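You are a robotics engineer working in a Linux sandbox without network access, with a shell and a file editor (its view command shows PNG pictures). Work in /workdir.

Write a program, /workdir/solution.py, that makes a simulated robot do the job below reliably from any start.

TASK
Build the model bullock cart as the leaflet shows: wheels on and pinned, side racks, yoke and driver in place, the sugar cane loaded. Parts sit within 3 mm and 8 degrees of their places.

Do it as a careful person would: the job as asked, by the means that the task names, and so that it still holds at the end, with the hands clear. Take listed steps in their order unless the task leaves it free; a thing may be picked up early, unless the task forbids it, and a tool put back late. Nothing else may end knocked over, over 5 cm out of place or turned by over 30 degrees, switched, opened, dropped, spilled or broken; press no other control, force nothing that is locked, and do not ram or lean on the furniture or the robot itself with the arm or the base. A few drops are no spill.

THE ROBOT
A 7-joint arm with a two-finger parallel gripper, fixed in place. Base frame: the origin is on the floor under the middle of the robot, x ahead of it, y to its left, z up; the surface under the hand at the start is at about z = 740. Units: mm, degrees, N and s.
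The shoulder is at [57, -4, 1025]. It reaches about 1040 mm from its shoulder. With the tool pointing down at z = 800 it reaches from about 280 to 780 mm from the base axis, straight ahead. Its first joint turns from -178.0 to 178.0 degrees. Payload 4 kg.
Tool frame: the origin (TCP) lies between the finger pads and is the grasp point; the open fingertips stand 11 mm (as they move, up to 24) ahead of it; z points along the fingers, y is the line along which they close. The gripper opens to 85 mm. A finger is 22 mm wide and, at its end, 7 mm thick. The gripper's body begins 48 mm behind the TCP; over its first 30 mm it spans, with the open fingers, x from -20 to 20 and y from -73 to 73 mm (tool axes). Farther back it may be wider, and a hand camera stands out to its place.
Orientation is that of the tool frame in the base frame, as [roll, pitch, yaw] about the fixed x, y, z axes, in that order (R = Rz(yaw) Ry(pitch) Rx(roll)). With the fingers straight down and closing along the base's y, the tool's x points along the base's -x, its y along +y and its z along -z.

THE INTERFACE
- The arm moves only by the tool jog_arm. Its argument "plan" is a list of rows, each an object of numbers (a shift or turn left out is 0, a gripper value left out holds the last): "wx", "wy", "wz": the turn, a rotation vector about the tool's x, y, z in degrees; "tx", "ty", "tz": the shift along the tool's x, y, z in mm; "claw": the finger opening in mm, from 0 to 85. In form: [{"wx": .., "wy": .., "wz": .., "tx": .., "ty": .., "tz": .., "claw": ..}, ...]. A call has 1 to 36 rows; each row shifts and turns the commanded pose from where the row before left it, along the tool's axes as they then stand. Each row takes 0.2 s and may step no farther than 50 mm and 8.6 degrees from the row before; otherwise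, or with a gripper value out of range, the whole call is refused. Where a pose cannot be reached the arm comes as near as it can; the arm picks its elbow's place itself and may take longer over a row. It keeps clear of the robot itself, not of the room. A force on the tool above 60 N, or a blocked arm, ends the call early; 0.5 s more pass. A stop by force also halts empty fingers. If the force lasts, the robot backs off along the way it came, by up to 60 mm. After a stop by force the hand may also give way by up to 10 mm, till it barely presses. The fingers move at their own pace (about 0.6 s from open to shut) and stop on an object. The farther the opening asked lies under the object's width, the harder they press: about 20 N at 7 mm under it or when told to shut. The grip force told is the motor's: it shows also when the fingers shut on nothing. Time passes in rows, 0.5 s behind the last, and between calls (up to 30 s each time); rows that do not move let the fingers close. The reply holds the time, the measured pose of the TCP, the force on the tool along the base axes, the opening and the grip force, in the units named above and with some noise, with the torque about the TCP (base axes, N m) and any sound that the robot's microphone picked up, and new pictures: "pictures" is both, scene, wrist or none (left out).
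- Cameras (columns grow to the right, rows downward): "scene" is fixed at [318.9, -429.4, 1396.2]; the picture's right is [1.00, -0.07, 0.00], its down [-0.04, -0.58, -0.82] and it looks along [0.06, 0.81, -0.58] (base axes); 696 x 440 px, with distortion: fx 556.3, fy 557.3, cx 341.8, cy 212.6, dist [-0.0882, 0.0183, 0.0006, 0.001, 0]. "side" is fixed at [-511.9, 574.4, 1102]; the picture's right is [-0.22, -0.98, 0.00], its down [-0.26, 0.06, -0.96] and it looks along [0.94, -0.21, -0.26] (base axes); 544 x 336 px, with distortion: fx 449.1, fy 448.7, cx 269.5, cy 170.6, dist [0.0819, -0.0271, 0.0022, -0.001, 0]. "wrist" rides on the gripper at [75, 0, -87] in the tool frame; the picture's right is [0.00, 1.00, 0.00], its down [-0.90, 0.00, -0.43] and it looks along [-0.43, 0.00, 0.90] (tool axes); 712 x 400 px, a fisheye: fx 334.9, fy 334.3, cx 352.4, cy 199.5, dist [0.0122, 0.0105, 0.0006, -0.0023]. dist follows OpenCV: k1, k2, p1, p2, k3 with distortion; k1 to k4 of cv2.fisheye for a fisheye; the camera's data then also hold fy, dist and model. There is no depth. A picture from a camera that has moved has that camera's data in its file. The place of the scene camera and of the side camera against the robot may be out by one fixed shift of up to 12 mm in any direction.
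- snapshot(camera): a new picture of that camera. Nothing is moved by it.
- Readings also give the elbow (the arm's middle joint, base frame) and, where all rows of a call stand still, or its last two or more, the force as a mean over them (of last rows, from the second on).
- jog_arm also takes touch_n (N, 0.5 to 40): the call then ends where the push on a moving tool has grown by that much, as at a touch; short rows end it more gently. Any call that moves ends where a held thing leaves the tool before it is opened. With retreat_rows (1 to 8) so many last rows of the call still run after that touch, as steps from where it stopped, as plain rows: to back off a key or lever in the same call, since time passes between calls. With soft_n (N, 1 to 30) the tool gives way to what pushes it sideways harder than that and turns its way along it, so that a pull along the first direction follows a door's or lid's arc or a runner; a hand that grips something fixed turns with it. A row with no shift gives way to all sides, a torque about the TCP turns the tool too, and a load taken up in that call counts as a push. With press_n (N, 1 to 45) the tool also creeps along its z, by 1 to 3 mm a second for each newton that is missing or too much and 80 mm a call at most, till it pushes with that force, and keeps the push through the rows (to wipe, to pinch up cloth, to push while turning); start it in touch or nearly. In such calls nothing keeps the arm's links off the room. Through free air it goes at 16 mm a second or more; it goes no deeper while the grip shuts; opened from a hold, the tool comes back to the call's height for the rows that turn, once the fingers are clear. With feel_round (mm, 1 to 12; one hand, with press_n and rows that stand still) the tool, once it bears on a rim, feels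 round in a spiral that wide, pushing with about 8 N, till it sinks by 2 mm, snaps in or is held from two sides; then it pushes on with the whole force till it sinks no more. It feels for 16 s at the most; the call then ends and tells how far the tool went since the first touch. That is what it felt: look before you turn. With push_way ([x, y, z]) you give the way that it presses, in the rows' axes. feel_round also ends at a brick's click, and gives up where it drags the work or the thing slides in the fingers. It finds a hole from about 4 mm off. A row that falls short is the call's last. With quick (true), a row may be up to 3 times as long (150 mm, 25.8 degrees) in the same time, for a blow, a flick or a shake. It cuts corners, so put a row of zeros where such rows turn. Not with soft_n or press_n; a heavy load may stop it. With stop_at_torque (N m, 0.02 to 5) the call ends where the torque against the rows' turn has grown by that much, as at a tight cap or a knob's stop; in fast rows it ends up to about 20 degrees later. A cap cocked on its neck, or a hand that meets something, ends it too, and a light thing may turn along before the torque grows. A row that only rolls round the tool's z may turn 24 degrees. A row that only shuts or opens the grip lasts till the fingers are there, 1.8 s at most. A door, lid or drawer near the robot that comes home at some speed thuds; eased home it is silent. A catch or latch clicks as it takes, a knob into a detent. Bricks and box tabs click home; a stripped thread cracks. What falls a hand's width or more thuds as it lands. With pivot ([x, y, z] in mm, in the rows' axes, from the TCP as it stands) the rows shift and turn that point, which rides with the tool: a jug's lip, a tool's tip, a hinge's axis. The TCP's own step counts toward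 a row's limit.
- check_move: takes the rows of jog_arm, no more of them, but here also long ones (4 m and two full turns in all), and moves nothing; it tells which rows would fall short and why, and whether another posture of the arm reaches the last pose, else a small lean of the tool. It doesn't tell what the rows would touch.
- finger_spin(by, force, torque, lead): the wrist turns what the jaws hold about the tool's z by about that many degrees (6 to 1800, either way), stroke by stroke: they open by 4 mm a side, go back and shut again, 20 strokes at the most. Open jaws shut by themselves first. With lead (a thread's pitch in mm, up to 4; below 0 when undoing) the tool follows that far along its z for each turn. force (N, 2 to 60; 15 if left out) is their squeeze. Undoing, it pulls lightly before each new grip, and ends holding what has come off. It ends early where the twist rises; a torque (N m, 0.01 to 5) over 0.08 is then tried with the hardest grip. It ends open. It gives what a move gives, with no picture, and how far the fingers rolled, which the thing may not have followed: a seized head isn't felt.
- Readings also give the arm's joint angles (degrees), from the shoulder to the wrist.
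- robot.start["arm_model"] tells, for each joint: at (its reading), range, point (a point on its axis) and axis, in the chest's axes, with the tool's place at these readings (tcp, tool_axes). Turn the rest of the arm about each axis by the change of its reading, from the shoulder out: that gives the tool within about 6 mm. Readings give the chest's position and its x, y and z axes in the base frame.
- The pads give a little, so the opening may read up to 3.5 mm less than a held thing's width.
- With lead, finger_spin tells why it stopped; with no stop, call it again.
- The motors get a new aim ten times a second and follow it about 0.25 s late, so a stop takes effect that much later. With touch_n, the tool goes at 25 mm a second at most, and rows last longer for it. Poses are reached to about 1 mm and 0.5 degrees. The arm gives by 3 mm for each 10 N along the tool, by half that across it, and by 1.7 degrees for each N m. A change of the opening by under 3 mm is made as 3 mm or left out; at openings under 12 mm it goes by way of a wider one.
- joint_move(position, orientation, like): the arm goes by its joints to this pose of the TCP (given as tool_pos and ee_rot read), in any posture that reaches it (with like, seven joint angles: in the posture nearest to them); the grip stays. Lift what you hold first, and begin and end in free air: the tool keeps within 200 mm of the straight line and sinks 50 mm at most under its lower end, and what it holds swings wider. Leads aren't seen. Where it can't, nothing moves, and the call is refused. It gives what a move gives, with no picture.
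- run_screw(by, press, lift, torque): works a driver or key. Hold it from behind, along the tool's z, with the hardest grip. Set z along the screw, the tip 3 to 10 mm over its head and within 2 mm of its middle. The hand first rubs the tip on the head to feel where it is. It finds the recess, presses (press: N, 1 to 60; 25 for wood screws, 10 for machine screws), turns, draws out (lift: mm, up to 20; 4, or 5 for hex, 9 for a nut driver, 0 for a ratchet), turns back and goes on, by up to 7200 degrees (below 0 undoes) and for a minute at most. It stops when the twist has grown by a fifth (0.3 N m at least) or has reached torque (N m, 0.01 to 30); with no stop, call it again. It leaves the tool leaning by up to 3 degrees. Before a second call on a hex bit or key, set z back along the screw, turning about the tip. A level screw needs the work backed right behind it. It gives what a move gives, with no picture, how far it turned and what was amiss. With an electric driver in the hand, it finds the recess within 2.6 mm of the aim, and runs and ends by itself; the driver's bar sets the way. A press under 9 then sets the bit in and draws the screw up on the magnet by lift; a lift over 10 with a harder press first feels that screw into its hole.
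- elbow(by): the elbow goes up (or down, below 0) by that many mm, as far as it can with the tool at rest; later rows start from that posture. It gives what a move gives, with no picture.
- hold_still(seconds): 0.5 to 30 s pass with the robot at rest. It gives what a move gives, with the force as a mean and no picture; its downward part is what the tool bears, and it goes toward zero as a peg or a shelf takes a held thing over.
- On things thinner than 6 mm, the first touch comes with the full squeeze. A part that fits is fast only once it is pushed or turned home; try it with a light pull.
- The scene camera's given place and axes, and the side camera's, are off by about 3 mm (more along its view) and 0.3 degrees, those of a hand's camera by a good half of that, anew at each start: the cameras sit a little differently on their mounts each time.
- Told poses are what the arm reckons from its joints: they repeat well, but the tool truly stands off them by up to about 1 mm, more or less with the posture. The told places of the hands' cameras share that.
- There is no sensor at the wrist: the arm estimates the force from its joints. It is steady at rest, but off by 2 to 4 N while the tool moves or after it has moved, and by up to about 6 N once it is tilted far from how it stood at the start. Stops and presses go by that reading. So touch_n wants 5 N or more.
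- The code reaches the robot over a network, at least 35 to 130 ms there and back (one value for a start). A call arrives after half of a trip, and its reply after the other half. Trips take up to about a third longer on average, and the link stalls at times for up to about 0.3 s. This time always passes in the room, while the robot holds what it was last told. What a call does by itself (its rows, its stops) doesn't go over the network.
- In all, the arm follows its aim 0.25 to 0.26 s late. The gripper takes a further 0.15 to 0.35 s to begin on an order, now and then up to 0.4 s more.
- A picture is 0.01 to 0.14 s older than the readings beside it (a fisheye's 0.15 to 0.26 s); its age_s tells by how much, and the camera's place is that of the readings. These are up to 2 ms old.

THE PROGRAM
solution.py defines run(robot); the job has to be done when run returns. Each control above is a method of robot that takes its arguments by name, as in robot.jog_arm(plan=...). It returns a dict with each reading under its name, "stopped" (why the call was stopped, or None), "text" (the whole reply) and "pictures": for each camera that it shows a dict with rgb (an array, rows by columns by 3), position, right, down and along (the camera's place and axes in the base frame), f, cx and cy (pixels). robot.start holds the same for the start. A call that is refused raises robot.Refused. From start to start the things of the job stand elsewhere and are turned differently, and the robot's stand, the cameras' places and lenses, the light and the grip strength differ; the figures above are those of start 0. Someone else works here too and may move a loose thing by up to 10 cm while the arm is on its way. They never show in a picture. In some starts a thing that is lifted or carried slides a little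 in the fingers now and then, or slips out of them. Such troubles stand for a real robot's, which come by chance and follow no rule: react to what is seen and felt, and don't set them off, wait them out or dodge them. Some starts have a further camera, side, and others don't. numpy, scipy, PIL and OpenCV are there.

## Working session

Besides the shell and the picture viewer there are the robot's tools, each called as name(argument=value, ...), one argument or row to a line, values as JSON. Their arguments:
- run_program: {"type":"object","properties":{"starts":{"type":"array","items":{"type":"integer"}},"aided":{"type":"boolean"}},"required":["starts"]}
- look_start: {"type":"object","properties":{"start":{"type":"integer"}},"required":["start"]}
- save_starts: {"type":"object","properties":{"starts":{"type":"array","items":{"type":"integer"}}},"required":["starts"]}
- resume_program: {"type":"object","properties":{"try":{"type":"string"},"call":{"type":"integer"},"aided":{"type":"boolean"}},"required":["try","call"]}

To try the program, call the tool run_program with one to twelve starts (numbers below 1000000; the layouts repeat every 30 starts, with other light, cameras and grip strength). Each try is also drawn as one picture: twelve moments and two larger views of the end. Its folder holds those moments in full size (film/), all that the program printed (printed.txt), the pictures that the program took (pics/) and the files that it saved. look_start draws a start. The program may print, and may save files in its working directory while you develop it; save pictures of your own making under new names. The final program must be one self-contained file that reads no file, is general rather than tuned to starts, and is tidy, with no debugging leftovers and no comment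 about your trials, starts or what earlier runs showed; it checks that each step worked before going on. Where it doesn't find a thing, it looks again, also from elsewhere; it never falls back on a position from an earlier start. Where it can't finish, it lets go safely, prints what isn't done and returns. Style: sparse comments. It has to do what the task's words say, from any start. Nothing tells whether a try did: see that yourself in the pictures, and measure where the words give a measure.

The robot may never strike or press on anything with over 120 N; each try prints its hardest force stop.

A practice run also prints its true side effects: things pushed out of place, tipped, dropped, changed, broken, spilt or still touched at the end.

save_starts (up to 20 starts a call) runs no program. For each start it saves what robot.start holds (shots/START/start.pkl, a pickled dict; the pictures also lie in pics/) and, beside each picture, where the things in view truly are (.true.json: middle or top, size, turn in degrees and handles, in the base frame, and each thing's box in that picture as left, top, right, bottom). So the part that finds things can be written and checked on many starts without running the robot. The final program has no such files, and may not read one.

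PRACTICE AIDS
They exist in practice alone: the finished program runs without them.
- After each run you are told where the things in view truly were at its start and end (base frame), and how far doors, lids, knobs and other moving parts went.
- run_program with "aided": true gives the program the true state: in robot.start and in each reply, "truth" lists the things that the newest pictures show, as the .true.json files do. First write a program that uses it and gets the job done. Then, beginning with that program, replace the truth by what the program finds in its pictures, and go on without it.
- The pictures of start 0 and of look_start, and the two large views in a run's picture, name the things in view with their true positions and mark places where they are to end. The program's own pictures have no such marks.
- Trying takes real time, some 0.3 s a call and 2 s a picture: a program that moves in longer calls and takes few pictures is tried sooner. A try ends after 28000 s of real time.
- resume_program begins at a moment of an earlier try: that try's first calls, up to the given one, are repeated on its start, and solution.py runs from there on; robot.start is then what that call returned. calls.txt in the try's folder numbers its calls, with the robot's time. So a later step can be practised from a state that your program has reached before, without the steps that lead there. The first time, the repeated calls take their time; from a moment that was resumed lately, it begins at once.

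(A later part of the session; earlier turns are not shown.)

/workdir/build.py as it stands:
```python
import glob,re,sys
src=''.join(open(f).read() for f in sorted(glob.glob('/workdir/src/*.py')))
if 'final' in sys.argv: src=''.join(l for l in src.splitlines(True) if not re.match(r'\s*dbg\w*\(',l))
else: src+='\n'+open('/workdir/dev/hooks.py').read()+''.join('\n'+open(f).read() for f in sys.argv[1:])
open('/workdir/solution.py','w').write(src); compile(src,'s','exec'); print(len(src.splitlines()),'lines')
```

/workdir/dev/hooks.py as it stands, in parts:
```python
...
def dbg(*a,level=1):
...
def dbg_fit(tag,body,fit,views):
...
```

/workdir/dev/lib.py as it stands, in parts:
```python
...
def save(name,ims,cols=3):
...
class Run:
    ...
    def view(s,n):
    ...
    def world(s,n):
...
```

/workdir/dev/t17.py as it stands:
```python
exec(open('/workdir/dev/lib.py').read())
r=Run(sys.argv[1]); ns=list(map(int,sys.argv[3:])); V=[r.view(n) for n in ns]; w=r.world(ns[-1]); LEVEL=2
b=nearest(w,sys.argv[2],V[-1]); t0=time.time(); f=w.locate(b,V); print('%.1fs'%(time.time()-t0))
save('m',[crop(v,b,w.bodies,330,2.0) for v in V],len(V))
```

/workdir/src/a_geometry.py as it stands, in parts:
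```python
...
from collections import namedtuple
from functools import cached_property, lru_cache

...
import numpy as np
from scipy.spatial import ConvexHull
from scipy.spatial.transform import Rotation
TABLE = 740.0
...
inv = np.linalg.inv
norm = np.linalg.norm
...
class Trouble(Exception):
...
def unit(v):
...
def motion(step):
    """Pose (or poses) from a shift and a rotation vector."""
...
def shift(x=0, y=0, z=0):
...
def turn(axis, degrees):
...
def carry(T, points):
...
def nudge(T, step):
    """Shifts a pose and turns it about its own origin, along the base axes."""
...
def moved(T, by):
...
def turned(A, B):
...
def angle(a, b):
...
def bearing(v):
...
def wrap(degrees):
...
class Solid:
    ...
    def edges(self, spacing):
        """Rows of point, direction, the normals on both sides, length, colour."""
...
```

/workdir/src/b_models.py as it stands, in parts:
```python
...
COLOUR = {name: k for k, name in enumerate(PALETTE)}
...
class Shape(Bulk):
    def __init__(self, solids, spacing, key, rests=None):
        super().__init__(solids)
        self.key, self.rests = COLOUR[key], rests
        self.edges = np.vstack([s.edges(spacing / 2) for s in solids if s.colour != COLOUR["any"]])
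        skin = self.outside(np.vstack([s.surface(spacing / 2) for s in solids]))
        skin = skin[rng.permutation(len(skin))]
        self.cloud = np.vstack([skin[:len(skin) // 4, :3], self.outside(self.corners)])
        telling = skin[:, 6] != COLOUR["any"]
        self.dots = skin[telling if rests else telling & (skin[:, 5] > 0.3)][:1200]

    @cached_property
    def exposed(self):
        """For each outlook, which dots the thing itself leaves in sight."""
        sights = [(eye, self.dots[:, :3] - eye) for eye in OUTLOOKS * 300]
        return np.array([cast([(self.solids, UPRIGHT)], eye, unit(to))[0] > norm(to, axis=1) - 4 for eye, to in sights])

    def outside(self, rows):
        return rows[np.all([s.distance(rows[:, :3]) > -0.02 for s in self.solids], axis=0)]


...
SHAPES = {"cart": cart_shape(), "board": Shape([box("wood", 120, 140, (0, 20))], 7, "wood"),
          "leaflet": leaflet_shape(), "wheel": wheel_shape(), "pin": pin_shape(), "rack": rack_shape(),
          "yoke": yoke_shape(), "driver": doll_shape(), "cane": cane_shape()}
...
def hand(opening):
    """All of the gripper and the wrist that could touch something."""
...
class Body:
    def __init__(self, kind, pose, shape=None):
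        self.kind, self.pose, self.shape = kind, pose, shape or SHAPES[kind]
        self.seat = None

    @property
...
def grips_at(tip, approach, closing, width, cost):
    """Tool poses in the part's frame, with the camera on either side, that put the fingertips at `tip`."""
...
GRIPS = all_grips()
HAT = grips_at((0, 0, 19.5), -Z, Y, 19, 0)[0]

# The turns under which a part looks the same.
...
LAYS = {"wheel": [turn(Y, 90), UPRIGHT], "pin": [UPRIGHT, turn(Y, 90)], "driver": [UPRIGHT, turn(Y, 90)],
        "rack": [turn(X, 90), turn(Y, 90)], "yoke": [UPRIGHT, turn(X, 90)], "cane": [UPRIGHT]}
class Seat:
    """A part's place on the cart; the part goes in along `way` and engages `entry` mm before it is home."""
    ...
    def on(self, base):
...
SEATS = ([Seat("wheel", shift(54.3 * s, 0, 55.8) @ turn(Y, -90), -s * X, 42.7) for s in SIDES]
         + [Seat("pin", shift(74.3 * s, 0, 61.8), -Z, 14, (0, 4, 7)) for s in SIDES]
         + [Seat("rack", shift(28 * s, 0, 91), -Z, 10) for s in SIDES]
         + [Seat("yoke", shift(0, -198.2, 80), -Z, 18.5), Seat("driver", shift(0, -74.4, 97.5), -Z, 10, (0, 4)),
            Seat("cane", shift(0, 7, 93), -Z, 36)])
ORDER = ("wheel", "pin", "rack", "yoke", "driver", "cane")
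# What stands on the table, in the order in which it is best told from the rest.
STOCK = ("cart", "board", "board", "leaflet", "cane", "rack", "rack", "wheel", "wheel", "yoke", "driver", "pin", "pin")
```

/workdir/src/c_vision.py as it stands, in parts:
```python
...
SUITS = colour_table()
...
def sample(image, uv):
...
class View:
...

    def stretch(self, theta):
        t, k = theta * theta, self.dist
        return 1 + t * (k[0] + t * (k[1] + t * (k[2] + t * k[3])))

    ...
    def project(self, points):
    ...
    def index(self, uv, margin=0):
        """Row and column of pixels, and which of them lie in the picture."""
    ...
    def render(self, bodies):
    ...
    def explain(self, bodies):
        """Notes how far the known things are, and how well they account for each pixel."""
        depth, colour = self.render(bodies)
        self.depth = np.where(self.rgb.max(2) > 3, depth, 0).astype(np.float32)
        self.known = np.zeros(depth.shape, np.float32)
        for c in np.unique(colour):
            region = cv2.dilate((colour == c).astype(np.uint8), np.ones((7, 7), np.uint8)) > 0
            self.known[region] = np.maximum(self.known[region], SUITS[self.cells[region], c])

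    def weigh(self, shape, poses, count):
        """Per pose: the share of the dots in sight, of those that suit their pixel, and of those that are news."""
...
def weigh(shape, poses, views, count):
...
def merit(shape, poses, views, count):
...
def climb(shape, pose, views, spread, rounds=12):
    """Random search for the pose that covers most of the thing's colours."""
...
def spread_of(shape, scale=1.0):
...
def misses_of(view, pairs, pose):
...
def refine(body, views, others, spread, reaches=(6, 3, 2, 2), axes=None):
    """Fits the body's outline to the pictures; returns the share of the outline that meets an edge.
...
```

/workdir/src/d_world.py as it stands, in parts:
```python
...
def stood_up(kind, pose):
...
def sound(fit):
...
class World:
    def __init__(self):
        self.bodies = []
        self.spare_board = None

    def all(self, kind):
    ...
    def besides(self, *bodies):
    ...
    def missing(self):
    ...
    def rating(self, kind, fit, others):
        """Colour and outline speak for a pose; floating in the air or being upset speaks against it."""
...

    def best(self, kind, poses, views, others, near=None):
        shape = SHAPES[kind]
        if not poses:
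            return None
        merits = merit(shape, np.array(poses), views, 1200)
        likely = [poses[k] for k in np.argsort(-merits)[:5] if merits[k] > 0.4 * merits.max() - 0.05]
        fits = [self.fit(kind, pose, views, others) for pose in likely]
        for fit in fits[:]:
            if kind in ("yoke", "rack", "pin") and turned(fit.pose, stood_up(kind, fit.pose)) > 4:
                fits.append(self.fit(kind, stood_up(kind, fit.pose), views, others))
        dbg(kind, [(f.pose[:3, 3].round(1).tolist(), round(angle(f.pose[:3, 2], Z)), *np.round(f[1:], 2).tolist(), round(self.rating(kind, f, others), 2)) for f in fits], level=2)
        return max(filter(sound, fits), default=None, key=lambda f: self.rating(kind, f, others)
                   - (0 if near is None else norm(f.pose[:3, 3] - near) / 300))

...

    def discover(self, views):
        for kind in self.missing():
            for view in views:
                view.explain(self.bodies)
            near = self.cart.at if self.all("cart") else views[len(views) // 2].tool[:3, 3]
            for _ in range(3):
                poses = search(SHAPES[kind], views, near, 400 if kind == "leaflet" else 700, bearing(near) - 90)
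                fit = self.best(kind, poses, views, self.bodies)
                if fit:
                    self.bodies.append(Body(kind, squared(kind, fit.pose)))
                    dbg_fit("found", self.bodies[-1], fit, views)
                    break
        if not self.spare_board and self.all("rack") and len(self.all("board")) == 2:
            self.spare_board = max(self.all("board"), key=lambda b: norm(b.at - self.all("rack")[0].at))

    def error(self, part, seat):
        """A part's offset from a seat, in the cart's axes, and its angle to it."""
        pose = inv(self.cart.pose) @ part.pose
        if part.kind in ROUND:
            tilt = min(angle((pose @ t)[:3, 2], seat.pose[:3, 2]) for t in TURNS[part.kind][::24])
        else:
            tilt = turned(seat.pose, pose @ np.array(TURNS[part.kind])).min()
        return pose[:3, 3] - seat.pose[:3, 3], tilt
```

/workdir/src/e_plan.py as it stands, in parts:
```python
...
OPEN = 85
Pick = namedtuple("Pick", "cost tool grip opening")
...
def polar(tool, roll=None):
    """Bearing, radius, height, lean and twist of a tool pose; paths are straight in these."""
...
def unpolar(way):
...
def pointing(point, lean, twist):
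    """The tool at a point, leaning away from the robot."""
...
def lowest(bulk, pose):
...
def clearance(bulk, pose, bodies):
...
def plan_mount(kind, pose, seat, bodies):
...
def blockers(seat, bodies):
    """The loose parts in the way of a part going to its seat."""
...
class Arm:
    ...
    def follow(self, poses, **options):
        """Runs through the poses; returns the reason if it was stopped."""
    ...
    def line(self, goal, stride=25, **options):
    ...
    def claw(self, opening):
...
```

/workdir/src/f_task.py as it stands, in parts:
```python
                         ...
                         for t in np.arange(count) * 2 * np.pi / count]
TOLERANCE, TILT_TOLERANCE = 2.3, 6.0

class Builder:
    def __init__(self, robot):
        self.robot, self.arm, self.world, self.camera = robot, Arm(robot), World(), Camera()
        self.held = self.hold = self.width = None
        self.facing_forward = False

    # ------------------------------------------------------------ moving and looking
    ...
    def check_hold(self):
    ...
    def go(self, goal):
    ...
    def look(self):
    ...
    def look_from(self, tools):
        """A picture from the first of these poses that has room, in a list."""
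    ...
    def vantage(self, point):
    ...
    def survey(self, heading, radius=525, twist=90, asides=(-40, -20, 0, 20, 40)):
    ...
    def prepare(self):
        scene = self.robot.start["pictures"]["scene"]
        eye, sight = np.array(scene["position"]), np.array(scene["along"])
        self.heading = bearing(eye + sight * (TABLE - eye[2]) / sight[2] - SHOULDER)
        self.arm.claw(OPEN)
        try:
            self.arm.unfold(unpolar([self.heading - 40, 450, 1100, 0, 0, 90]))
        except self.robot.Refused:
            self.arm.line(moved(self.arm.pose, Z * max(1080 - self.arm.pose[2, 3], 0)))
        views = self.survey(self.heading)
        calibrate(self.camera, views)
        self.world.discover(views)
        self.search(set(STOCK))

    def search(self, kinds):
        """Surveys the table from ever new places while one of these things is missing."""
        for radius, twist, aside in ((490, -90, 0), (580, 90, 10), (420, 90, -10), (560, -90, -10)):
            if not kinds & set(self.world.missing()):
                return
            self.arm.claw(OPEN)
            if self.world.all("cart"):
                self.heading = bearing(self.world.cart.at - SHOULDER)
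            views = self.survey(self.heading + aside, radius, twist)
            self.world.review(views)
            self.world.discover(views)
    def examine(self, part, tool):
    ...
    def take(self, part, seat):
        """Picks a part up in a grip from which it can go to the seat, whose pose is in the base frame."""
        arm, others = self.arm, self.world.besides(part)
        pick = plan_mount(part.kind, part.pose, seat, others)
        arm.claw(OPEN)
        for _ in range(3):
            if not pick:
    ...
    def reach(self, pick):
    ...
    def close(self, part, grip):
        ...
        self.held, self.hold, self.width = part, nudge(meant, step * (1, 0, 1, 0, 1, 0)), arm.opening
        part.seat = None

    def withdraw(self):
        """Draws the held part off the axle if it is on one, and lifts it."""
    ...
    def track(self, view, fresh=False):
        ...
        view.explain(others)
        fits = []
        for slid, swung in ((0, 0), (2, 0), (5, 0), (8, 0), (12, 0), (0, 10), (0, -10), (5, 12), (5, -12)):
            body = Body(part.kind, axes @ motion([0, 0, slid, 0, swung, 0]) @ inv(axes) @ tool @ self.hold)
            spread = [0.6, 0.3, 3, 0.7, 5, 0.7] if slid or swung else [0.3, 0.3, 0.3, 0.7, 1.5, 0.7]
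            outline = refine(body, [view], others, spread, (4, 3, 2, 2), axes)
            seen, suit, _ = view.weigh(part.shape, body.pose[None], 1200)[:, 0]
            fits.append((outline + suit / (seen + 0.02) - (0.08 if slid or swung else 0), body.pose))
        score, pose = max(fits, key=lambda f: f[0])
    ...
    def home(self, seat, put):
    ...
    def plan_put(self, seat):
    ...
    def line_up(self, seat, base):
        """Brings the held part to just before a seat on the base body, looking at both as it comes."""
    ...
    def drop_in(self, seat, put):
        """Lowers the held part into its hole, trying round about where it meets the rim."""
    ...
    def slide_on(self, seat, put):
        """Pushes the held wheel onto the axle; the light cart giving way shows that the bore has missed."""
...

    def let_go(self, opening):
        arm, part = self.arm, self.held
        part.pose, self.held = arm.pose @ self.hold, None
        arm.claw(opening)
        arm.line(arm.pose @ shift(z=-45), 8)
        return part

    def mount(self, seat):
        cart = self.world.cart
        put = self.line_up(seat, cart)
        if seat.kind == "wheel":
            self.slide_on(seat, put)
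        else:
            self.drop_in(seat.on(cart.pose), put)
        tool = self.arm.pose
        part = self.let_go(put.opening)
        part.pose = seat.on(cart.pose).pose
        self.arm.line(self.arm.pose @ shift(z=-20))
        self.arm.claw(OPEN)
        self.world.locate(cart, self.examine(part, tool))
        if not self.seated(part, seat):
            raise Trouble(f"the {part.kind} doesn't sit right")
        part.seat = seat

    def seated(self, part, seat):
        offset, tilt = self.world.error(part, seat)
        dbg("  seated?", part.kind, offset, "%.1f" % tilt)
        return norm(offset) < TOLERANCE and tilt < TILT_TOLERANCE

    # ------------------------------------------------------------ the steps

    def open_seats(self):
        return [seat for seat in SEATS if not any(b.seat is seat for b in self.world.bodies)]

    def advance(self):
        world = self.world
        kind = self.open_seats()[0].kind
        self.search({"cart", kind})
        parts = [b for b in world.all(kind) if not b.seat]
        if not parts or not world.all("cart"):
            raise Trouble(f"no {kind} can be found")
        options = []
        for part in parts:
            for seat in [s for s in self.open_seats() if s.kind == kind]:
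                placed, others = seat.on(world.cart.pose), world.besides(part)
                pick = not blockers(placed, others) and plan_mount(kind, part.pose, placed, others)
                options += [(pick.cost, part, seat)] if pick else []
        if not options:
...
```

View /workdir/pics/m.png

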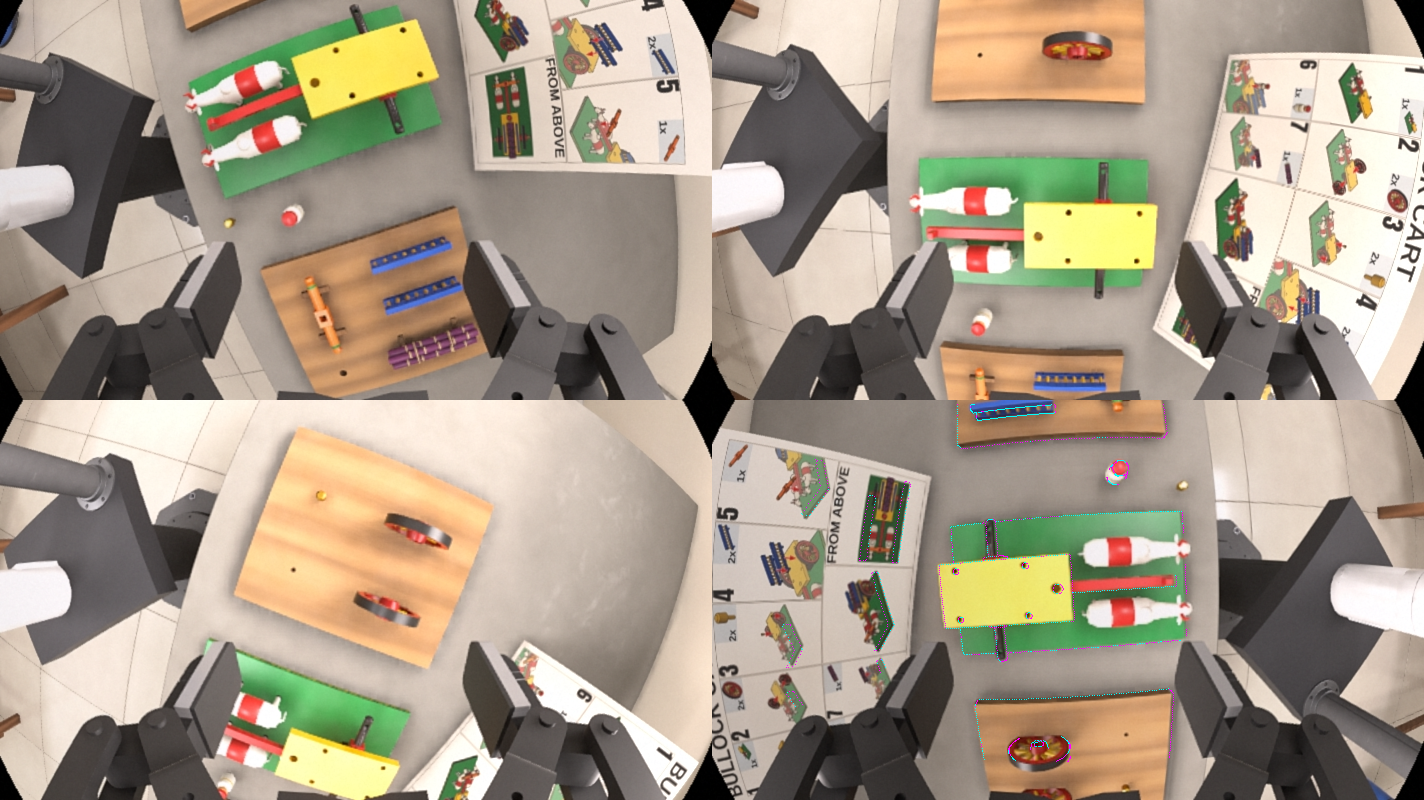

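```bash
cd /workdir; cat > dev/t18.py <<'E'
exec(open('/workdir/dev/lib.py').read())
r=Run(sys.argv[1]); ims=[]; w=r.world(int(sys.argv[2])); B=[b for b in w.bodies if b.kind not in('pin','yoke')]
for n in map(int,sys.argv[3:]):
    v=r.view(n); v.explain(B); d,c=v.render(B)
    cell=v.cells; rgb=np.dstack([cell//4096,cell//64%64,cell%64]).astype(np.float32)/32+1/64; hsv=cv2.cvtColor(rgb,cv2.COLOR_RGB2HSV)
    print(n,[np.percentile(hsv[c==COLOUR['wood']][:,k],[5,25,50,75,95]).round(2).tolist() for k in range(3)])
    g=np.dstack([SUITS[cell,COLOUR['orange']]*(1-v.known),SUITS[cell,COLOUR['brass']]*(1-v.known),v.known*.5])
    ims.append((g*255).astype(np.uint8))
save('m',ims,2)
E
python dev/t18.py 008 21 2 4 | sed 's/000000*[0-9]*//g; s/99999[0-9]*//g'
```

```text
2 [[24.0, 27.69, 30.0, 30.0, 32.31], [0.29, 0.38, 0.39, 0.41, 0.47], [0.64, 0.98, 1.11, 1.2, 1.3]]
4 [[27.69, 30.0, 32.31, 40.0, 48.0], [0.26, 0.31, 0.36, 0.39, 0.41], [0.98, 1.11, 1.17, 1.2, 1.23]]
```

View /workdir/pics/m.png

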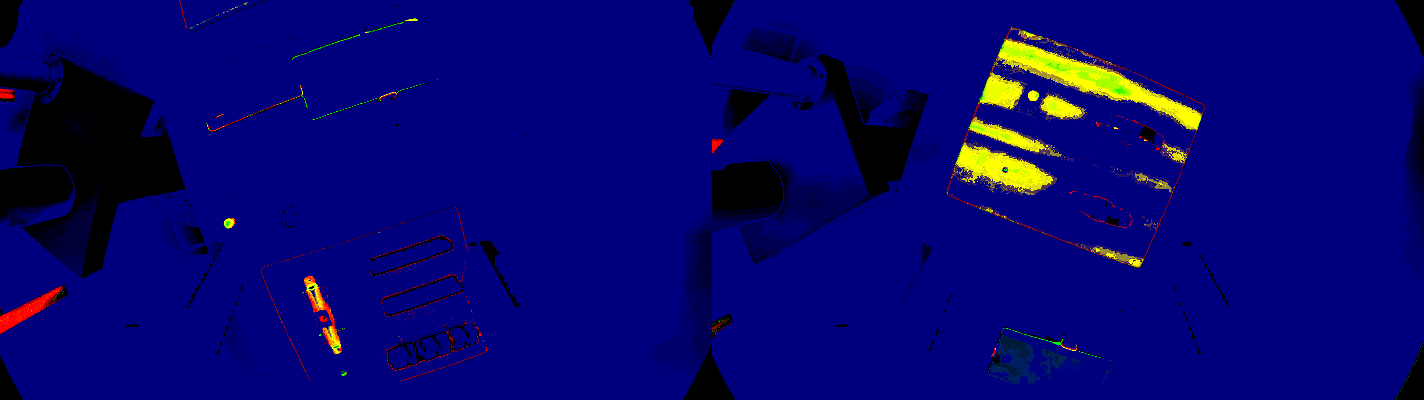

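```bash
cd /workdir; python - <<'E'
p='src/c_vision.py'; s=open(p).read()
s=s.replace('''        self.depth = np.where(self.rgb.max(2) > 3, depth, 0).astype(np.float32)
        self.known = np.zeros(depth.shape, np.float32)
''','''        self.depth = np.where((self.rgb.max(2) > 3) & (self.rgb.min(2) < 235), depth, 0).astype(np.float32)
        self.known = self.grain * (colour == COLOUR["wood"])
''')
s=s.replace('''    def stretch(self, theta):''','''    @cached_property
    def grain(self):
        """How much each pixel is like the broad warm surface round it, however that is exposed."""
        window = 2 * int(10000 / max(self.told[2, 3] - TABLE, 120)) + 1
        contrast = abs(self.rgb - cv2.medianBlur(self.rgb.astype(np.uint8), window)).max(2)
        warm = SUITS[:, [COLOUR["orange"], COLOUR["glint"]]].max(1)[self.cells]
        return np.clip((45 - contrast) / 15, 0, 1) * warm

    def stretch(self, theta):''')
open(p,'w').write(s)

p='src/b_models.py'; s=open(p).read()
s=s.replace('''HAT = grips_at((0, 0, 19.5), -Z, Y, 19, 0)[0]
''','')
open(p,'w').write(s)

p='src/d_world.py'; s=open(p).read()
a=s.index('    def best('); b=s.index('    def discover(')
s=s[:a]+'''    def best(self, kind, poses, views, others, expected=None):
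        def worth(fit):
            return self.rating(kind, fit, others) + (0 if expected is None else 0.3 - norm((fit.pose - expected)[:3, 3]) / 300)

        merits = merit(SHAPES[kind], np.array(poses), views, 1200) if poses else []
        likely = [poses[k] for k in np.argsort(merits)[::-1][:5] if merits[k] > 0.4 * max(merits) - 0.05]
        fits = [self.fit(kind, pose, views, others) for pose in likely + ([] if expected is None else [expected])]
        for fit in fits[:]:
            if kind in ("yoke", "rack", "pin") and turned(fit.pose, stood_up(kind, fit.pose)) > 4:
                fits.append(self.fit(kind, stood_up(kind, fit.pose), views, others))
        dbg(kind, [(f.pose[:3, 3].round(1).tolist(), round(angle(f.pose[:3, 2], Z)), *np.round(f[1:], 2).tolist(), round(self.rating(kind, f, others), 2)) for f in fits], level=2)
        fit = max(filter(sound, fits), default=None, key=worth)
        return fit if fit and worth(fit) > 0.95 else None

    def locate(self, body, views, radius=140):
        """Finds a known thing again at or near its place."""
        riders = [b for b in self.bodies if b.seat and body.kind == "cart"]
        others = self.besides(body)
        for view in views:
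            view.explain(others)
        shape = body.shape
        fit = None if shape.rests else self.fit(body.kind, body.pose, views, others)
        if not (fit and fit.suit > 0.45 and fit.outline > 0.6):
            if riders:
                others = self.besides(body, *riders)
                for view in views:
                    view.explain(others)
            poses = search(shape, views, body.at, radius, bearing(body.pose[:3, 0]))
            poses.append(climb(shape, body.pose, views, spread_of(shape, 0.6)))
            fit = self.best(body.kind, poses, views, others, body.pose)
        if fit:
            self.put(body, fit.pose)
        dbg_fit("locate", body, fit, views)
        return fit

    def astray(self, body, views):
        """Whether the pictures show the body's place without it; the views must have been told of all bodies."""
        seen, suit, _ = weigh(body.shape, body.pose[None], views, 400)[:, 0]
        if seen < 0.08 * len(views):
            return False
        if body.kind in ("cart", "board"):
            pairs = [view.edges(body, self.besides(body), 8) for view in views]
            close = np.concatenate([abs(misses_of(v, p, body.pose)) < 6 for v, p in zip(views, pairs)])
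            length, real = np.vstack(pairs)[:, 7:].T
            return (length * real * close).sum() < 0.45 * length.sum() - 30
        return suit < (0.15 if body.shape.size < 70 else 0.4) * seen

    def gone(self, bodies, views):
        for view in views:
            view.explain(self.bodies)
        return [body for body in bodies if self.astray(body, views)]

    def review(self, views, *skip):
        """Follows things that were moved, and forgets the parts that these views don't show any more."""
        for body in self.gone([b for b in self.besides(*skip) if not b.seat], views):
            if not self.locate(body, views) and body.shape.rests:
                dbg("lost", body.kind)
                self.bodies.remove(body)

'''+s[b:]
open(p,'w').write(s)

p='src/c_vision.py'; s=open(p).read()
s=s.rstrip()+'''


def eye_marks(doll, view):
    """Round the doll's head at the height of its eyes, per degree of bearing: how dark a spot is there, and how well seen."""
    t = np.radians(np.arange(360))
    out = np.column_stack([np.cos(t), np.sin(t), 0 * t])
    rings = np.array([doll.at + doll.pose[:3, 2] * z + out * 8.85 for z in (19.5, 20.2, 20.9)])
    light = sample(view.rgb, view.project(rings))[..., 0].mean(0) + 1
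    dark = np.clip(1 - light / median_filter(light, 55, mode="wrap"), 0, 1)
    facing = out @ unit((view.pose[:3, 3] - doll.at) * (1, 1, 0))
    return dark, np.clip((facing - 0.3) * 2, 0, 1)


def gaze(marks):
    """The bearing in which the doll looks, and how plainly both eyes were seen."""
    dark = sum(d * w for d, w in marks) / np.maximum(sum(w for _, w in marks), 0.7)
    dark = gaussian_filter1d(dark, 4, mode="wrap")
    pair = np.sqrt(np.roll(dark, 22) * np.roll(dark, -22))
    return pair.argmax(), pair.max()


'''
open(p,'w').write(s)
p='src/a_geometry.py'; s=open(p).read()
s=s.replace('from scipy.spatial import ConvexHull','from scipy.ndimage import gaussian_filter1d, median_filter\nfrom scipy.spatial import ConvexHull')
open(p,'w').write(s)

p='src/f_task.py'; s=open(p).read()
s=s.replace('TOLERANCE, TILT_TOLERANCE = 2.3, 6.0','TOLERANCE, TILT_TOLERANCE = 2.5, 7.0')
s=s.replace('''        self.facing_forward = False
''','''        self.heading, self.tries_in_grip, self.facing_forward = 0, 0, False
''')
s=s.replace('''            self.arm.claw(OPEN)
            if self.world.all("cart"):''','''            if self.world.all("cart"):''')
s=s.replace('''        part.seat = None

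''','''        part.seat, self.tries_in_grip = None, 0

''')
s=s.replace('''        fits = []
        for slid, swung in ((0, 0), (2, 0), (5, 0), (8, 0), (12, 0), (0, 10), (0, -10), (5, 12), (5, -12)):
            body = Body(part.kind, axes @ motion([0, 0, slid, 0, swung, 0]) @ inv(axes) @ tool @ self.hold)
            spread = [0.6, 0.3, 3, 0.7, 5, 0.7] if slid or swung else [0.3, 0.3, 0.3, 0.7, 1.5, 0.7]
''','''        lever = (inv(axes) @ tool @ self.hold @ shift(*part.shape.dots[:, :3].mean(0)))[0, 3]
        swings = (0, -8 * np.sign(lever), -20 * np.sign(lever)) if abs(lever) > 7 else (0,)
        fits = []
        for slid, swung in product((0, 2, 5, 8, 12), swings):
            body = Body(part.kind, axes @ motion([0, 0, slid, 0, swung, 0]) @ inv(axes) @ tool @ self.hold)
            spread = [0.3, 0.3, 3 if slid else 0.3, 0.7, 5 if swung else 0.8, 0.7]
''')
s=s.replace('(0.08 if slid or swung else 0)','0.07 * (bool(slid) + bool(swung))')
a=s.index('    def mount(self, seat):')
s=s[:a]+'''    def mount(self, seat):
        cart = self.world.cart
        self.tries_in_grip += 1
        put = self.line_up(seat, cart)
        if seat.kind == "wheel":
            self.slide_on(seat, put)
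        else:
            self.drop_in(seat.on(cart.pose), put)
        tool = self.arm.pose
        part = self.let_go(put.opening)
        part.pose = seat.on(cart.pose).pose
        self.verify(part, seat, tool)

    def verify(self, part, seat, tool):
        part.seat = None
        self.world.locate(self.world.cart, self.examine(part, tool))
        if not self.seated(part, seat):
            raise Trouble(f"the {part.kind} doesn't sit right")
        part.seat = seat

    def seated(self, part, seat):
        offset, tilt = self.world.error(part, seat)
        dbg("  seated?", part.kind, offset, "%.1f" % tilt)
        return norm(offset) < TOLERANCE and tilt < TILT_TOLERANCE

    def spots(self, part, board):
        """Free places along the middle of a board, in its frame, from which the part can be mounted."""
        others = self.world.besides(part)
        seats = [s.on(self.world.cart.pose) for s in self.open_seats() if s.kind == part.kind]
        for lay, y, yaw in product(LAYS[part.kind], (0, -70, 70), (0, 90, 180, 270, 45, 135, 225, 315)):
            spot = Seat(part.kind, shift(0, y, 20 - lowest(part.shape, lay)) @ turn(Z, yaw) @ lay, -Z, 4)
            pose = board.pose @ spot.pose
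            if (clearance(part.shape, moved(pose, Z * 10), [b for b in others if b is not board]) > 15
                    and any(plan_mount(part.kind, pose, seat, others) for seat in seats)):
                yield spot

    def set_aside(self, part):
        """Sets a part down on the emptier board, to have it out of the way or to take it in another grip."""
        others = self.world.besides(part)
        boards = sorted(self.world.all("board"), key=lambda b: sum(norm(o.at - b.at) < 170 for o in others))
        for board, spot in ((board, spot) for board in boards for spot in self.spots(part, board)):
            placed = spot.on(board.pose)
            if (plan_put(placed, self.hold, round(self.width), others) if self.held
                    else plan_mount(part.kind, part.pose, placed, others)):
                break
        else:
            raise Trouble(f"the {part.kind} can't be set aside")
        dbg("ASIDE", part.kind, spot.pose[:3, 2:].T)
        if not self.held:
            self.take(part, placed)
        put = self.line_up(spot, board)
        if self.arm.line(moved(self.home(spot.on(board.pose), put), -Z * 3), 1.2, touch_n=6):
            self.arm.line(moved(self.arm.pose, Z * 1.5))
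        self.check_hold()
        self.let_go(put.opening)

    # ------------------------------------------------------------ the driver's facing

    def gaze_error(self, doll):
        """By how much the doll has to be turned to look ahead."""
        ahead, marks = bearing(-self.world.cart.pose[:3, 1]), []
        head = doll.at + Z * 18.5
        for asides in ((45, -45), (130, -130), (85, -85, 180)):
            for aside in asides:
                views = self.look_from(
                    shift(*head) @ turn(Z, ahead + aside * scale) @ turn(Y, lean) @ turn(X, 180) @ shift(25, 0, -back)
                    for scale in (1, 1.3) for lean in (15, 5, -10) for back in (35, 50, 70))
                for view in views:
                    seen = Body(doll.kind, doll.pose)
                    refine(seen, views, self.world.besides(doll), [1, 1, 0.3, 0.3, 0.3, 0.1], (4, 2, 2))
                    marks.append(eye_marks(seen, view))
            facing, plain = gaze(marks) if marks else (0, 0)
            dbg("  gaze", wrap(ahead - facing), "%.2f" % plain)
            if plain > (0.2 if len(marks) < 3 else 0.1):
                return wrap(ahead - facing)
        raise Trouble("the driver's face can't be made out")

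    def face_forward(self):
        arm, doll = self.arm, self.world.all("driver")[0]
        seat, grip = doll.seat, GRIPS["driver"][0]
        for _ in range(4):
            by = self.gaze_error(doll)
            if abs(by) < 3.5:
                self.facing_forward = True
                return
            tool = pointing(doll.at, 0, -by / 2)
            self.verify(doll, seat, tool)
            self.reach(Pick(0, pointing(doll.at + Z * grip.pose[2, 3], 0, -by / 2), grip, grip.width + 10))
            arm.claw(0)
            count = int(abs(by) / 8) + 1
            arm.follow([nudge(arm.pose, [0, 0, 0, 0, 0, by * (k + 1) / count]) for k in range(count)])
            self.open_and_leave(grip.width + 10)
        raise Trouble("the driver doesn't face forward")

    # ------------------------------------------------------------ the steps

    def open_seats(self):
        return [seat for seat in SEATS if not any(b.seat is seat for b in self.world.bodies)]

    def fill(self, seats):
        """Does the next thing needed to get a part into one of these seats, which take the same kind."""
        world, kind = self.world, seats[0].kind
        self.search({"cart", kind})
        parts = [b for b in world.all(kind) if not b.seat]
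        if not parts or not world.all("cart"):
            raise Trouble(f"no {kind} can be found")
        options, in_the_way = [], []
        for part, seat in product([self.held] if self.held else parts, seats):
            placed, others = seat.on(world.cart.pose), world.besides(part)
            if not self.held and not part.doubted and norm(world.error(part, seat)[0]) < 6:
                part.doubted = True
                return self.verify(part, seat, self.vantage(part.at))
            in_the_way += blockers(placed, others)
            plan = not blockers(placed, others) and (
                plan_put(placed, self.hold, round(self.width), others) if self.held
                else plan_mount(kind, part.pose, placed, others))
            options += [(plan.cost, part, seat)] if plan else []
        if self.held and (not options or self.tries_in_grip > 1):
            return self.set_aside(self.held)
        if not options:
            part = (in_the_way or parts)[0]
            self.examine(part, self.vantage(part.at))
            part.doubted, doubted = True, part.doubted
            return self.set_aside(part) if doubted else None
        _, part, seat = min(options, key=lambda option: option[0])
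        if not self.held:
            self.take(part, seat.on(world.cart.pose))
        return self.mount(seat)

    def inspect(self):
        """Looks the finished model over; a part that doesn't show plainly in its place gets a closer look."""
        world = self.world
        middle = carry(world.cart.pose, np.array([[0, -60, 120.0]]))[0]
        views = [v for twist in (90, -90) for v in self.look_from(
            pointing(middle, lean, twist) @ shift(z=-back) for lean in (0, 15) for back in (70, 110))]
        if not views or not world.locate(world.cart, views):
            raise Trouble("the cart isn't where it was")
        for part in [b for b in world.bodies if b.seat]:
            for view in views:
                view.explain(world.besides(part))
            fit = world.fit(part.kind, part.pose, views, world.besides(part))
            dbg_fit("final", Body(part.kind, fit.pose), fit, views)
            if not (sound(fit) and self.seated(Body(part.kind, fit.pose), part.seat)):
                self.verify(part, part.seat, self.vantage(part.at))

    def advance(self):
        """Does the next step; true once all is done."""
        seats = self.open_seats()
        if self.held and self.held.kind != seats[0].kind:
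            self.set_aside(self.held)
        elif seats and seats[0].kind != "cane":
            self.facing_forward &= seats[0].kind != "driver"
            self.fill([s for s in seats if s.kind == seats[0].kind])
        elif not self.facing_forward:
            self.face_forward()
        elif seats:
            self.fill(seats)
        else:
            self.inspect()
            return True
        return False

    def get_clear(self):
        if self.held:
            self.withdraw()
        elif self.arm.opening < OPEN - 5:
            self.open_and_leave(self.arm.opening + 8)

    def recover(self):
        self.get_clear()
        views = self.survey(polar(self.arm.pose)[0], np.clip(polar(self.arm.pose)[1], 420, 560), asides=(-15, 0, 15))
        self.world.review(views, self.held)
        self.world.discover(views)

    def build(self):
        """Works through the steps; returns what stopped it, if anything did."""
        step, troubles = self.prepare, []
        for _ in range(70):
            try:
                if step():
                    return None
                step = self.advance
            except (Trouble, self.robot.Refused) as trouble:
                print("Trying again:", trouble)
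                troubles.append(str(trouble))
                if troubles[-5:] == [str(trouble)] * 5 or len(troubles) > 24:
                    break
                step = self.recover if self.world.all("cart") else self.prepare
        return troubles[-1] if troubles else "too many steps"

    def finish(self):
        """Lays down what is still held, and lifts the hand clear."""
        with suppress(Trouble, self.robot.Refused):
            if self.held:
                self.set_aside(self.held)
        with suppress(Trouble, self.robot.Refused):
            if self.held:
                self.arm.line(moved(self.arm.pose, Z * (TABLE - self.arm.pose[2, 3])), 5, touch_n=6)
                self.let_go(self.width + 12)
            self.get_clear()
            self.go(unpolar([polar(self.arm.pose)[0], 420, 1080, 0, 0, np.clip(self.arm.roll, -90, 90)]))


def run(robot):
    builder = Builder(robot)
    trouble = builder.build()
    builder.finish()
    if trouble:
        print(f"Not done ({trouble}); still to fit:", ", ".join(s.kind for s in builder.open_seats()) or "nothing")
    else:
        print("The cart is built.")
'''
s=s.replace('''    def let_go(self, opening):
        arm, part = self.arm, self.held
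        part.pose, self.held = arm.pose @ self.hold, None
        arm.claw(opening)
        arm.line(arm.pose @ shift(z=-45), 8)
        return part
''','''    def open_and_leave(self, opening):
        arm = self.arm
        arm.claw(opening)
        arm.line(arm.pose @ shift(z=-35), 7)
        for _ in range(3):
            if clearance(hand(OPEN), arm.pose, self.world.bodies) < 10:
                arm.line(moved(arm.pose, Z * 25))
        arm.claw(OPEN)

    def let_go(self, opening):
        part, self.held = self.held, None
        part.pose = self.arm.pose @ self.hold
        self.open_and_leave(opening)
        return part
''')
s=s.replace('''        pick = plan_mount(part.kind, part.pose, seat, others)
        arm.claw(OPEN)
''','''        pick = plan_mount(part.kind, part.pose, seat, others)
''').replace('''        arm, others = self.arm, self.world.besides(part)
        pick = plan_mount''','''        others = self.world.besides(part)
        pick = plan_mount''')
s=s.replace('''        part.seat, self.tries_in_grip = None, 0''','''        part.seat, part.doubted, self.tries_in_grip = None, False, 0''')
s=s.replace('''        part.seat = None
        self.world.locate(self.world.cart, self.examine(part, tool))''','''        part.seat = None
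        self.world.locate(self.world.cart, self.examine(part, tool))''')
open(p,'w').write(s)
p='src/a_geometry.py'; s=open(p).read()
s=s.replace('from functools import cached_property, lru_cache','from contextlib import suppress\nfrom functools import cached_property, lru_cache\nfrom itertools import product')
open(p,'w').write(s)
p='src/b_models.py'; s=open(p).read()
s=s.replace('''        self.seat = None
''','''        self.seat, self.doubted = None, False
''').replace('''ORDER = ("wheel", "pin", "rack", "yoke", "driver", "cane")
''','')
open(p,'w').write(s)
p='src/d_world.py'; s=open(p).read()
s=s.replace('''        self.spare_board = None
''','')
a=s.index('        if not self.spare_board'); b=s.index('    def error(')
s=s[:a]+'\n'+s[b:]
open(p,'w').write(s)
E
python dev/t17.py 008 pin 45 46; cat > dev/t19.py <<'E'
exec(open('/workdir/dev/lib.py').read())
r=Run(sys.argv[1]); V=[r.view(n) for n in range(1,6)]; r.cam.mount=r.log[5]['mount']; w=World(); t0=time.time(); w.discover(V); print(w.missing(),time.time()-t0)
E
python dev/t19.py 008 | tail -6; python build.py
```

```text
pin [([442.2, 400.7, 749.6], 90, 0.3, 0.73, 0.57, 0.13, 0.4), ([439.3, 395.9, 747.2], 90, 0.3, 0.8, 0.61, 0.0, 0.34), ([436.6, 399.8, 749.0], 90, 0.25, 0.88, 0.61, 0.14, 0.45), ([442.4, 397.2, 752.7], 180, 0.18, 0.91, 0.76, 0.0, 0.13), ([449.6, 399.6, 746.4], 90, 0.22, 0.87, 0.67, 0.0, 0.3), ([434.3, 435.3, 802.5], 0, 0.26, 0.82, 0.61, 0.71, 1.16), ([444.4, 403.3, 746.2], 0, 0.16, 0.81, 0.58, 0.0, 0.26), ([440.9, 398.9, 743.8], 0, 0.18, 0.89, 0.61, 0.0, 0.35), ([440.1, 399.9, 745.7], 0, 0.17, 0.89, 0.64, 0.0, 0.33), ([442.9, 398.3, 746.5], 0, 0.18, 0.89, 0.62, 0.12, 0.46), ([444.7, 400.2, 743.3], 0, 0.18, 0.85, 0.6, 0.0, 0.31), ([434.3, 435.3, 802.7], 0, 0.26, 0.82, 0.63, 0.73, 1.18)]
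locate pin 45,46 [434.3 435.3 802.7] 0.26 0.82 0.63 0.73 err [-0.7  1.3  0.7] tilt 0/6
0.9s
found wheel 1,2,3,4,5 [233.4 583.7 787.6] 0.25 0.70 0.62 0.94 err [-1.6 -1.3 -0.4] tilt 89/1
found yoke 1,2,3,4,5 [569.5  65.7 773.4] 0.53 0.91 0.52 0.87 err [-2.5  0.7 -0.6] tilt 8/0
found driver 1,2,3,4,5 [474.3 173.4 769.6] 0.30 0.85 0.77 0.92 err [-1.7  0.4 -0.4] tilt 0/0
found pin 1,2,3,4,5 [144.6 494.5 762.2] 0.28 0.99 0.85 0.95 err [-1.4 -1.5  2.2] tilt 0/0
found pin 1,2,3,4,5 [400.2 121.2 755.6] 0.36 0.86 0.85 0.91 err [-0.8  0.2  1.6] tilt 0/0
[] 19.028493642807007
1716 lines
```

```bash
cd /workdir; python - <<'E'
p='src/d_world.py'; s=open(p).read()
s=s.replace('''        fits = [self.fit(kind, pose, views, others) for pose in likely + ([] if expected is None else [expected])]
''','''        if expected is not None:
            likely.append(expected)
        elif self.all("cart"):
            likely += [self.cart.pose @ s.pose for s in SEATS if s.kind == kind and all(b.seat is not s for b in others)]
        fits = [self.fit(kind, pose, views, others) for pose in likely]
''')
open(p,'w').write(s)
E
python build.py
```

```text
1720 lines
```

run_program(
  starts=[27,3],
  aided=true,
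)

```text
start 27: the program ran to its end; ended at 751 s after 425 calls; force stops 0; side effects: none; picture: runs/009_start27/film.png
truly, at the start (base frame, mm): model cart with bullocks middle [425.0, 317.0, 786.0], turned -44.0 degrees; cart wheel middle [235.0, 585.0, 788.0], turned -45.0 degrees; brass linch pin middle [146.0, 496.0, 760.0], turned -45.0 degrees; cart wheel middle [306.0, 514.0, 788.0], turned -45.0 degrees; brass linch pin middle [401.0, 121.0, 754.0], turned -6.0 degrees; side rack middle [632.0, 196.0, 773.0], turned -45.0 degrees; side rack middle [674.0, 153.0, 773.0], turned -45.0 degrees; yoke middle [572.0, 65.0, 774.0], turned -45.0 degrees; driver doll middle [476.0, 173.0, 770.0], turned -21.0 degrees; sugar cane bundle middle [731.0, 90.0, 780.0], turned -45.0 degrees; wheel board middle [227.0, 520.0, 750.0], turned -45.0 degrees; bullock cart leaflet middle [636.0, 563.0, 873.0], turned -58.0 degrees
truly, at the end (base frame, mm): model cart with bullocks middle [432.0, 312.0, 786.0], turned -47.0 degrees; cart wheel middle [534.0, 334.0, 795.0], turned -47.0 degrees; brass linch pin middle [448.0, 426.0, 802.0], turned 106.0 degrees; cart wheel middle [461.0, 413.0, 795.0], turned -47.0 degrees; brass linch pin middle [548.0, 319.0, 802.0], turned -156.0 degrees; side rack middle [479.0, 393.0, 831.0], turned -47.0 degrees; side rack middle [517.0, 352.0, 831.0], turned -47.0 degrees; yoke middle [354.0, 238.0, 820.0], turned 133.0 degrees; driver doll middle [444.0, 323.0, 838.0], turned -45.0 degrees; sugar cane bundle middle [504.0, 378.0, 833.0], turned 133.0 degrees; wheel board middle [227.0, 520.0, 750.0], turned -45.0 degrees
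 0.26 0.79 0.37 0.96 err [-1.3  0.6 -0.6] tilt 0/0
locate cart 79,80 [496.6 373.2 739.5] 0.57 0.82 0.79 0.97 err [-0.2  0.3 -0.4] tilt 0/0
  seated? driver [-1.   1.   0.4] 0.5
  gaze -2.143296081451979 0.18
  gaze -2.143296081451979 0.18
locate cane 85,86 [732.3  92.4 778.7] 0.24 0.76 0.75 0.75 err [ 1.3  2.4 -1.3] tilt 1/0
PICK cane call 396 t 761 grip 5 open 49 slope 1 roll -140 cost 15
preclose cane 85,86,87 [731.9  92.4 779.1] 0.30 0.72 0.71 0.77 err [ 0.9  2.4 -0.9] tilt 1/0
  closed 34.0
  off grip [ 0.4  0.2 -0.   0.8 -0.   0.1]
  track 88 k 0 1.06/1.06 [ 0.1  0.4  0.6 -0.   0.3  0. ] err [ 0.6  1.9 -1.5] tilt 1/0
  track 89 k 6 1.08/0.97 [ 0.  -1.6  2.   0.9 -0.2  0.3] err [-2.6 -0.4 -3.3] tilt 2/1
locate cart 89 [495.1 373.2 738. ] 0.13 0.94 0.91 0.97 err [-2.  -0.2 -1.7] tilt 0/0
  track 90 k 0 1.11/1.11 [ 0.  -0.  -0.5  0.2 -0.5 -0.2] err [-2.4 -0.1 -2.6] tilt 0/1
locate cart 89,90 [494.8 372.4 737.9] 0.23 0.88 0.85 0.83 err [-2.  -0.9 -1. ] tilt 1/0
PUT cane call 407 drop 0 open 46 slope 1 roll 10 cost 32
  peck [0. 0.] left 0.3 [0.7 0.3] False
locate cane 91,92 [501.3 378.4 832.2] 0.24 0.72 0.72 0.71 err [-2.7  0.4 -0.8] tilt 2/0
locate cart 91,92 [495.8 373.4 738.7] 0.40 0.88 0.85 0.88 err [-1.1 -0.3 -1. ] tilt 0/0
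  seated? cane [-0.4  0.1  0.5] 2.4
locate cart 93,94 [497.4 373.7 740.1] 0.52 0.82 0.79 0.85 err [ 0.5 -0.1  0.4] tilt 0/0
final cane 93,94 [502.6 378.6 832.9] 0.25 0.76 0.63 0.70 err [-1.4  0.6 -0.1] tilt 1/0
  seated? cane [-0.5 -0.2 -0.3] 0.8
final rack 93,94 [516.  353.2 830.7] 0.35 0.83 0.51 0.89 err [-1.   1.2 -0.3] tilt 1/0
  seated? rack [-0.7 -0.5 -0.4] 1.2
final rack 93,94 [478.9 393.6 830.4] 0.42 0.78 0.57 0.92 err [-0.1  0.6 -0.6] tilt 2/0
  seated? rack [ 0.4 -0.3 -0.9] 1.8
final wheel 93,94 [461.3 413.4 795. ] 0.19 0.73 0.48 0.82 err [0.3 0.4 0. ] tilt 91/7
  seated? wheel [ 0.4  0.4 -1.2] 0.8
final wheel 93,94 [533.7 334.4 795.8] 0.17 0.80 0.53 0.92 err [-0.3  0.4  0.8] tilt 91/2
  seated? wheel [-1.  -0.2  0.1] 0.8
final yoke 93,94 [353.1 238.8 821. ] 0.49 0.87 0.29 0.50 err [-0.9  0.8  1. ] tilt 0/0
  seated? yoke [0.4 0.5 0.2] 0.4
final driver 93,94 [443.  323.4 837.9] 0.24 0.70 0.58 0.72 err [-1.   0.4 -0.1] tilt 0/0
  seated? driver [-0.5  0.  -0. ] 0.7
final pin 93,94 [446.3 426.2 801.2] 0.17 0.88 0.78 0.63 err [-1.7  0.2 -0.8] tilt 1/6
  seated? pin [ 0.8 -2.  -1.1] 0.9
final pin 93,94 [547.8 320.6 802.7] 0.16 0.63 0.41 0.88 err [-0.2  1.6  0.7] tilt 0/7
  seated? pin [-1.4  0.6  1.1] 0.6
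The cart is built.

start 3: the program ran to its end; ended at 540 s after 301 calls; force stops 0; side effects: none; picture: runs/009_start3/film.png
truly, at the start (base frame, mm): model cart with bullocks middle [552.0, 321.0, 786.0], turned -29.0 degrees; cart wheel middle [336.0, 612.0, 788.0], turned -45.0 degrees; brass linch pin middle [247.0, 523.0, 760.0], turned -45.0 degrees; cart wheel middle [350.0, 362.0, 782.0], turned 142.0 degrees; brass linch pin middle [252.0, 380.0, 754.0], turned -2.0 degrees; side rack middle [738.0, 237.0, 773.0], turned -40.0 degrees; side rack middle [784.0, 199.0, 773.0], turned -40.0 degrees; yoke middle [690.0, 101.0, 774.0], turned -40.0 degrees; driver doll middle [560.0, 76.0, 770.0], turned 89.0 degrees; sugar cane bundle middle [846.0, 140.0, 780.0], turned -40.0 degrees; wheel board middle [329.0, 548.0, 750.0], turned -45.0 degrees
truly, at the end (base frame, mm): model cart with bullocks middle [599.0, 280.0, 786.0], turned -45.0 degrees; cart wheel middle [336.0, 612.0, 788.0], turned -45.0 degrees; brass linch pin middle [247.0, 523.0, 760.0], turned -45.0 degrees; cart wheel middle [624.0, 383.0, 795.0], turned 135.0 degrees; brass linch pin middle [252.0, 380.0, 754.0], turned -2.0 degrees; side rack middle [738.0, 237.0, 773.0], turned -40.0 degrees; side rack middle [784.0, 199.0, 773.0], turned -40.0 degrees; yoke middle [690.0, 101.0, 774.0], turned -40.0 degrees; driver doll middle [560.0, 76.0, 770.0], turned 89.0 degrees; sugar cane bundle middle [846.0, 140.0, 780.0], turned -40.0 degrees; wheel board middle [329.0, 548.0, 750.0], turned -45.0 degrees
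.1 -0.1] False
locate cart 55 [653.6 354.  739.8] 0.22 0.60 0.55 0.89 err [-0.3 -0.8 -0.2] tilt 0/0
  engage -0.8 pushed 0.9 [ 1.1 -0.2 -0.1] False
locate cart 56,57 [661.3 344.7 740.4] 0.67 0.82 0.79 0.94 err [ 0.1 -0.1  0.1] tilt 0/0
locate wheel 56,57 [613.9 390.6 795.6] 0.27 0.77 0.66 0.90 err [-1.1  0.6  0.6] tilt 90/7
locate cart 56,57 [661.3 344.7 740.4] 0.67 0.83 0.80 0.94 err [ 0.1 -0.2  0.1] tilt 0/0
  seated? wheel [-11.7  -0.3  -0.7] 0.5
Trying again: the wheel doesn't sit right
locate wheel 61,62 [613.8 390.4 794.6] 0.27 0.76 0.67 0.93 err [-1.2  0.4 -0.4] tilt 90/7
PICK wheel call 222 t 416 grip 1 open 28 slope 0 roll 10 cost 7
preclose wheel 61,62,63 [613.7 390.5 794.8] 0.38 0.77 0.68 0.93 err [-1.3  0.5 -0.2] tilt 90/7
  closed 12.0
  off grip [-0.8 -0.5  0.1  0.1  0.   0. ]
  track 64 k 1 1.59/1.58 [-0.8 -0.7  1.3  0.3 -0.9 -0.1] err [-2.5 -0.7 -1.7] tilt 90/7
  track 65 k 0 1.52/1.52 [ 0.2 -0.3  0.2  0.   0.2  0.1] err [-1.9 -0.4 -2.4] tilt 90/6
locate cart 65 [661.4 343.8 739.1] 0.30 0.84 0.81 0.92 err [ 0.3 -1.  -1. ] tilt 0/0
  track 66 k 0 1.61/1.61 [ 0.3 -0.3  0.3 -0.   0.4  0. ] err [-1.9  0.1 -2.2] tilt 90/6
locate cart 65,66 [661.3 344.1 739.7] 0.53 0.78 0.74 0.91 err [ 0.1 -0.7 -0.5] tilt 0/0
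PUT wheel call 238 drop 0 open 24 slope 1 roll 11 cost 19
locate cart 67 [660.9 343.8 739.7] 0.22 0.64 0.56 0.87 err [-0.3 -0.9 -0.4] tilt 0/0
  engage 0 pushed 0.0 [-0.4 -0.3 -0. ] False
locate wheel 68,69 [623.  382.9 796.3] 0.27 0.73 0.58 0.93 err [-1.  -0.1  1.3] tilt 90/6
locate cart 68,69 [661.5 345.2 740.1] 0.71 0.74 0.72 0.93 err [ 0.3  0.4 -0.1] tilt 0/0
  seated? wheel [ 0.1 -0.   0.1] 0.5
locate wheel 70,71 [336.3 613.5 787.1] 0.33 0.79 0.75 0.87 err [ 0.3  1.5 -0.9] tilt 90/1
locate wheel 72,73 [336.7 613.4 786.9] 0.33 0.81 0.77 0.86 err [ 0.7  1.4 -1.1] tilt 90/1
Trying again: the wheel can't be set aside
locate wheel 77,78 [337.3 613.7 787.4] 0.33 0.80 0.77 0.88 err [ 1.3  1.7 -0.6] tilt 90/1
Trying again: the wheel can't be set aside
locate wheel 82,83 [336.  613.7 787.8] 0.33 0.79 0.75 0.80 err [-0.   1.7 -0.2] tilt 90/1
Trying again: the wheel can't be set aside
locate wheel 87,88 [336.4 613.4 787. ] 0.33 0.79 0.75 0.87 err [ 0.4  1.4 -1. ] tilt 90/1
Trying again: the wheel can't be set aside
locate wheel 92,93 [336.4 613.4 787.2] 0.33 0.81 0.77 0.86 err [ 0.4  1.4 -0.8] tilt 90/1
Trying again: the wheel can't be set aside
Not done (the wheel can't be set aside); still to fit: wheel, pin, pin, rack, rack, yoke, driver, cane
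```

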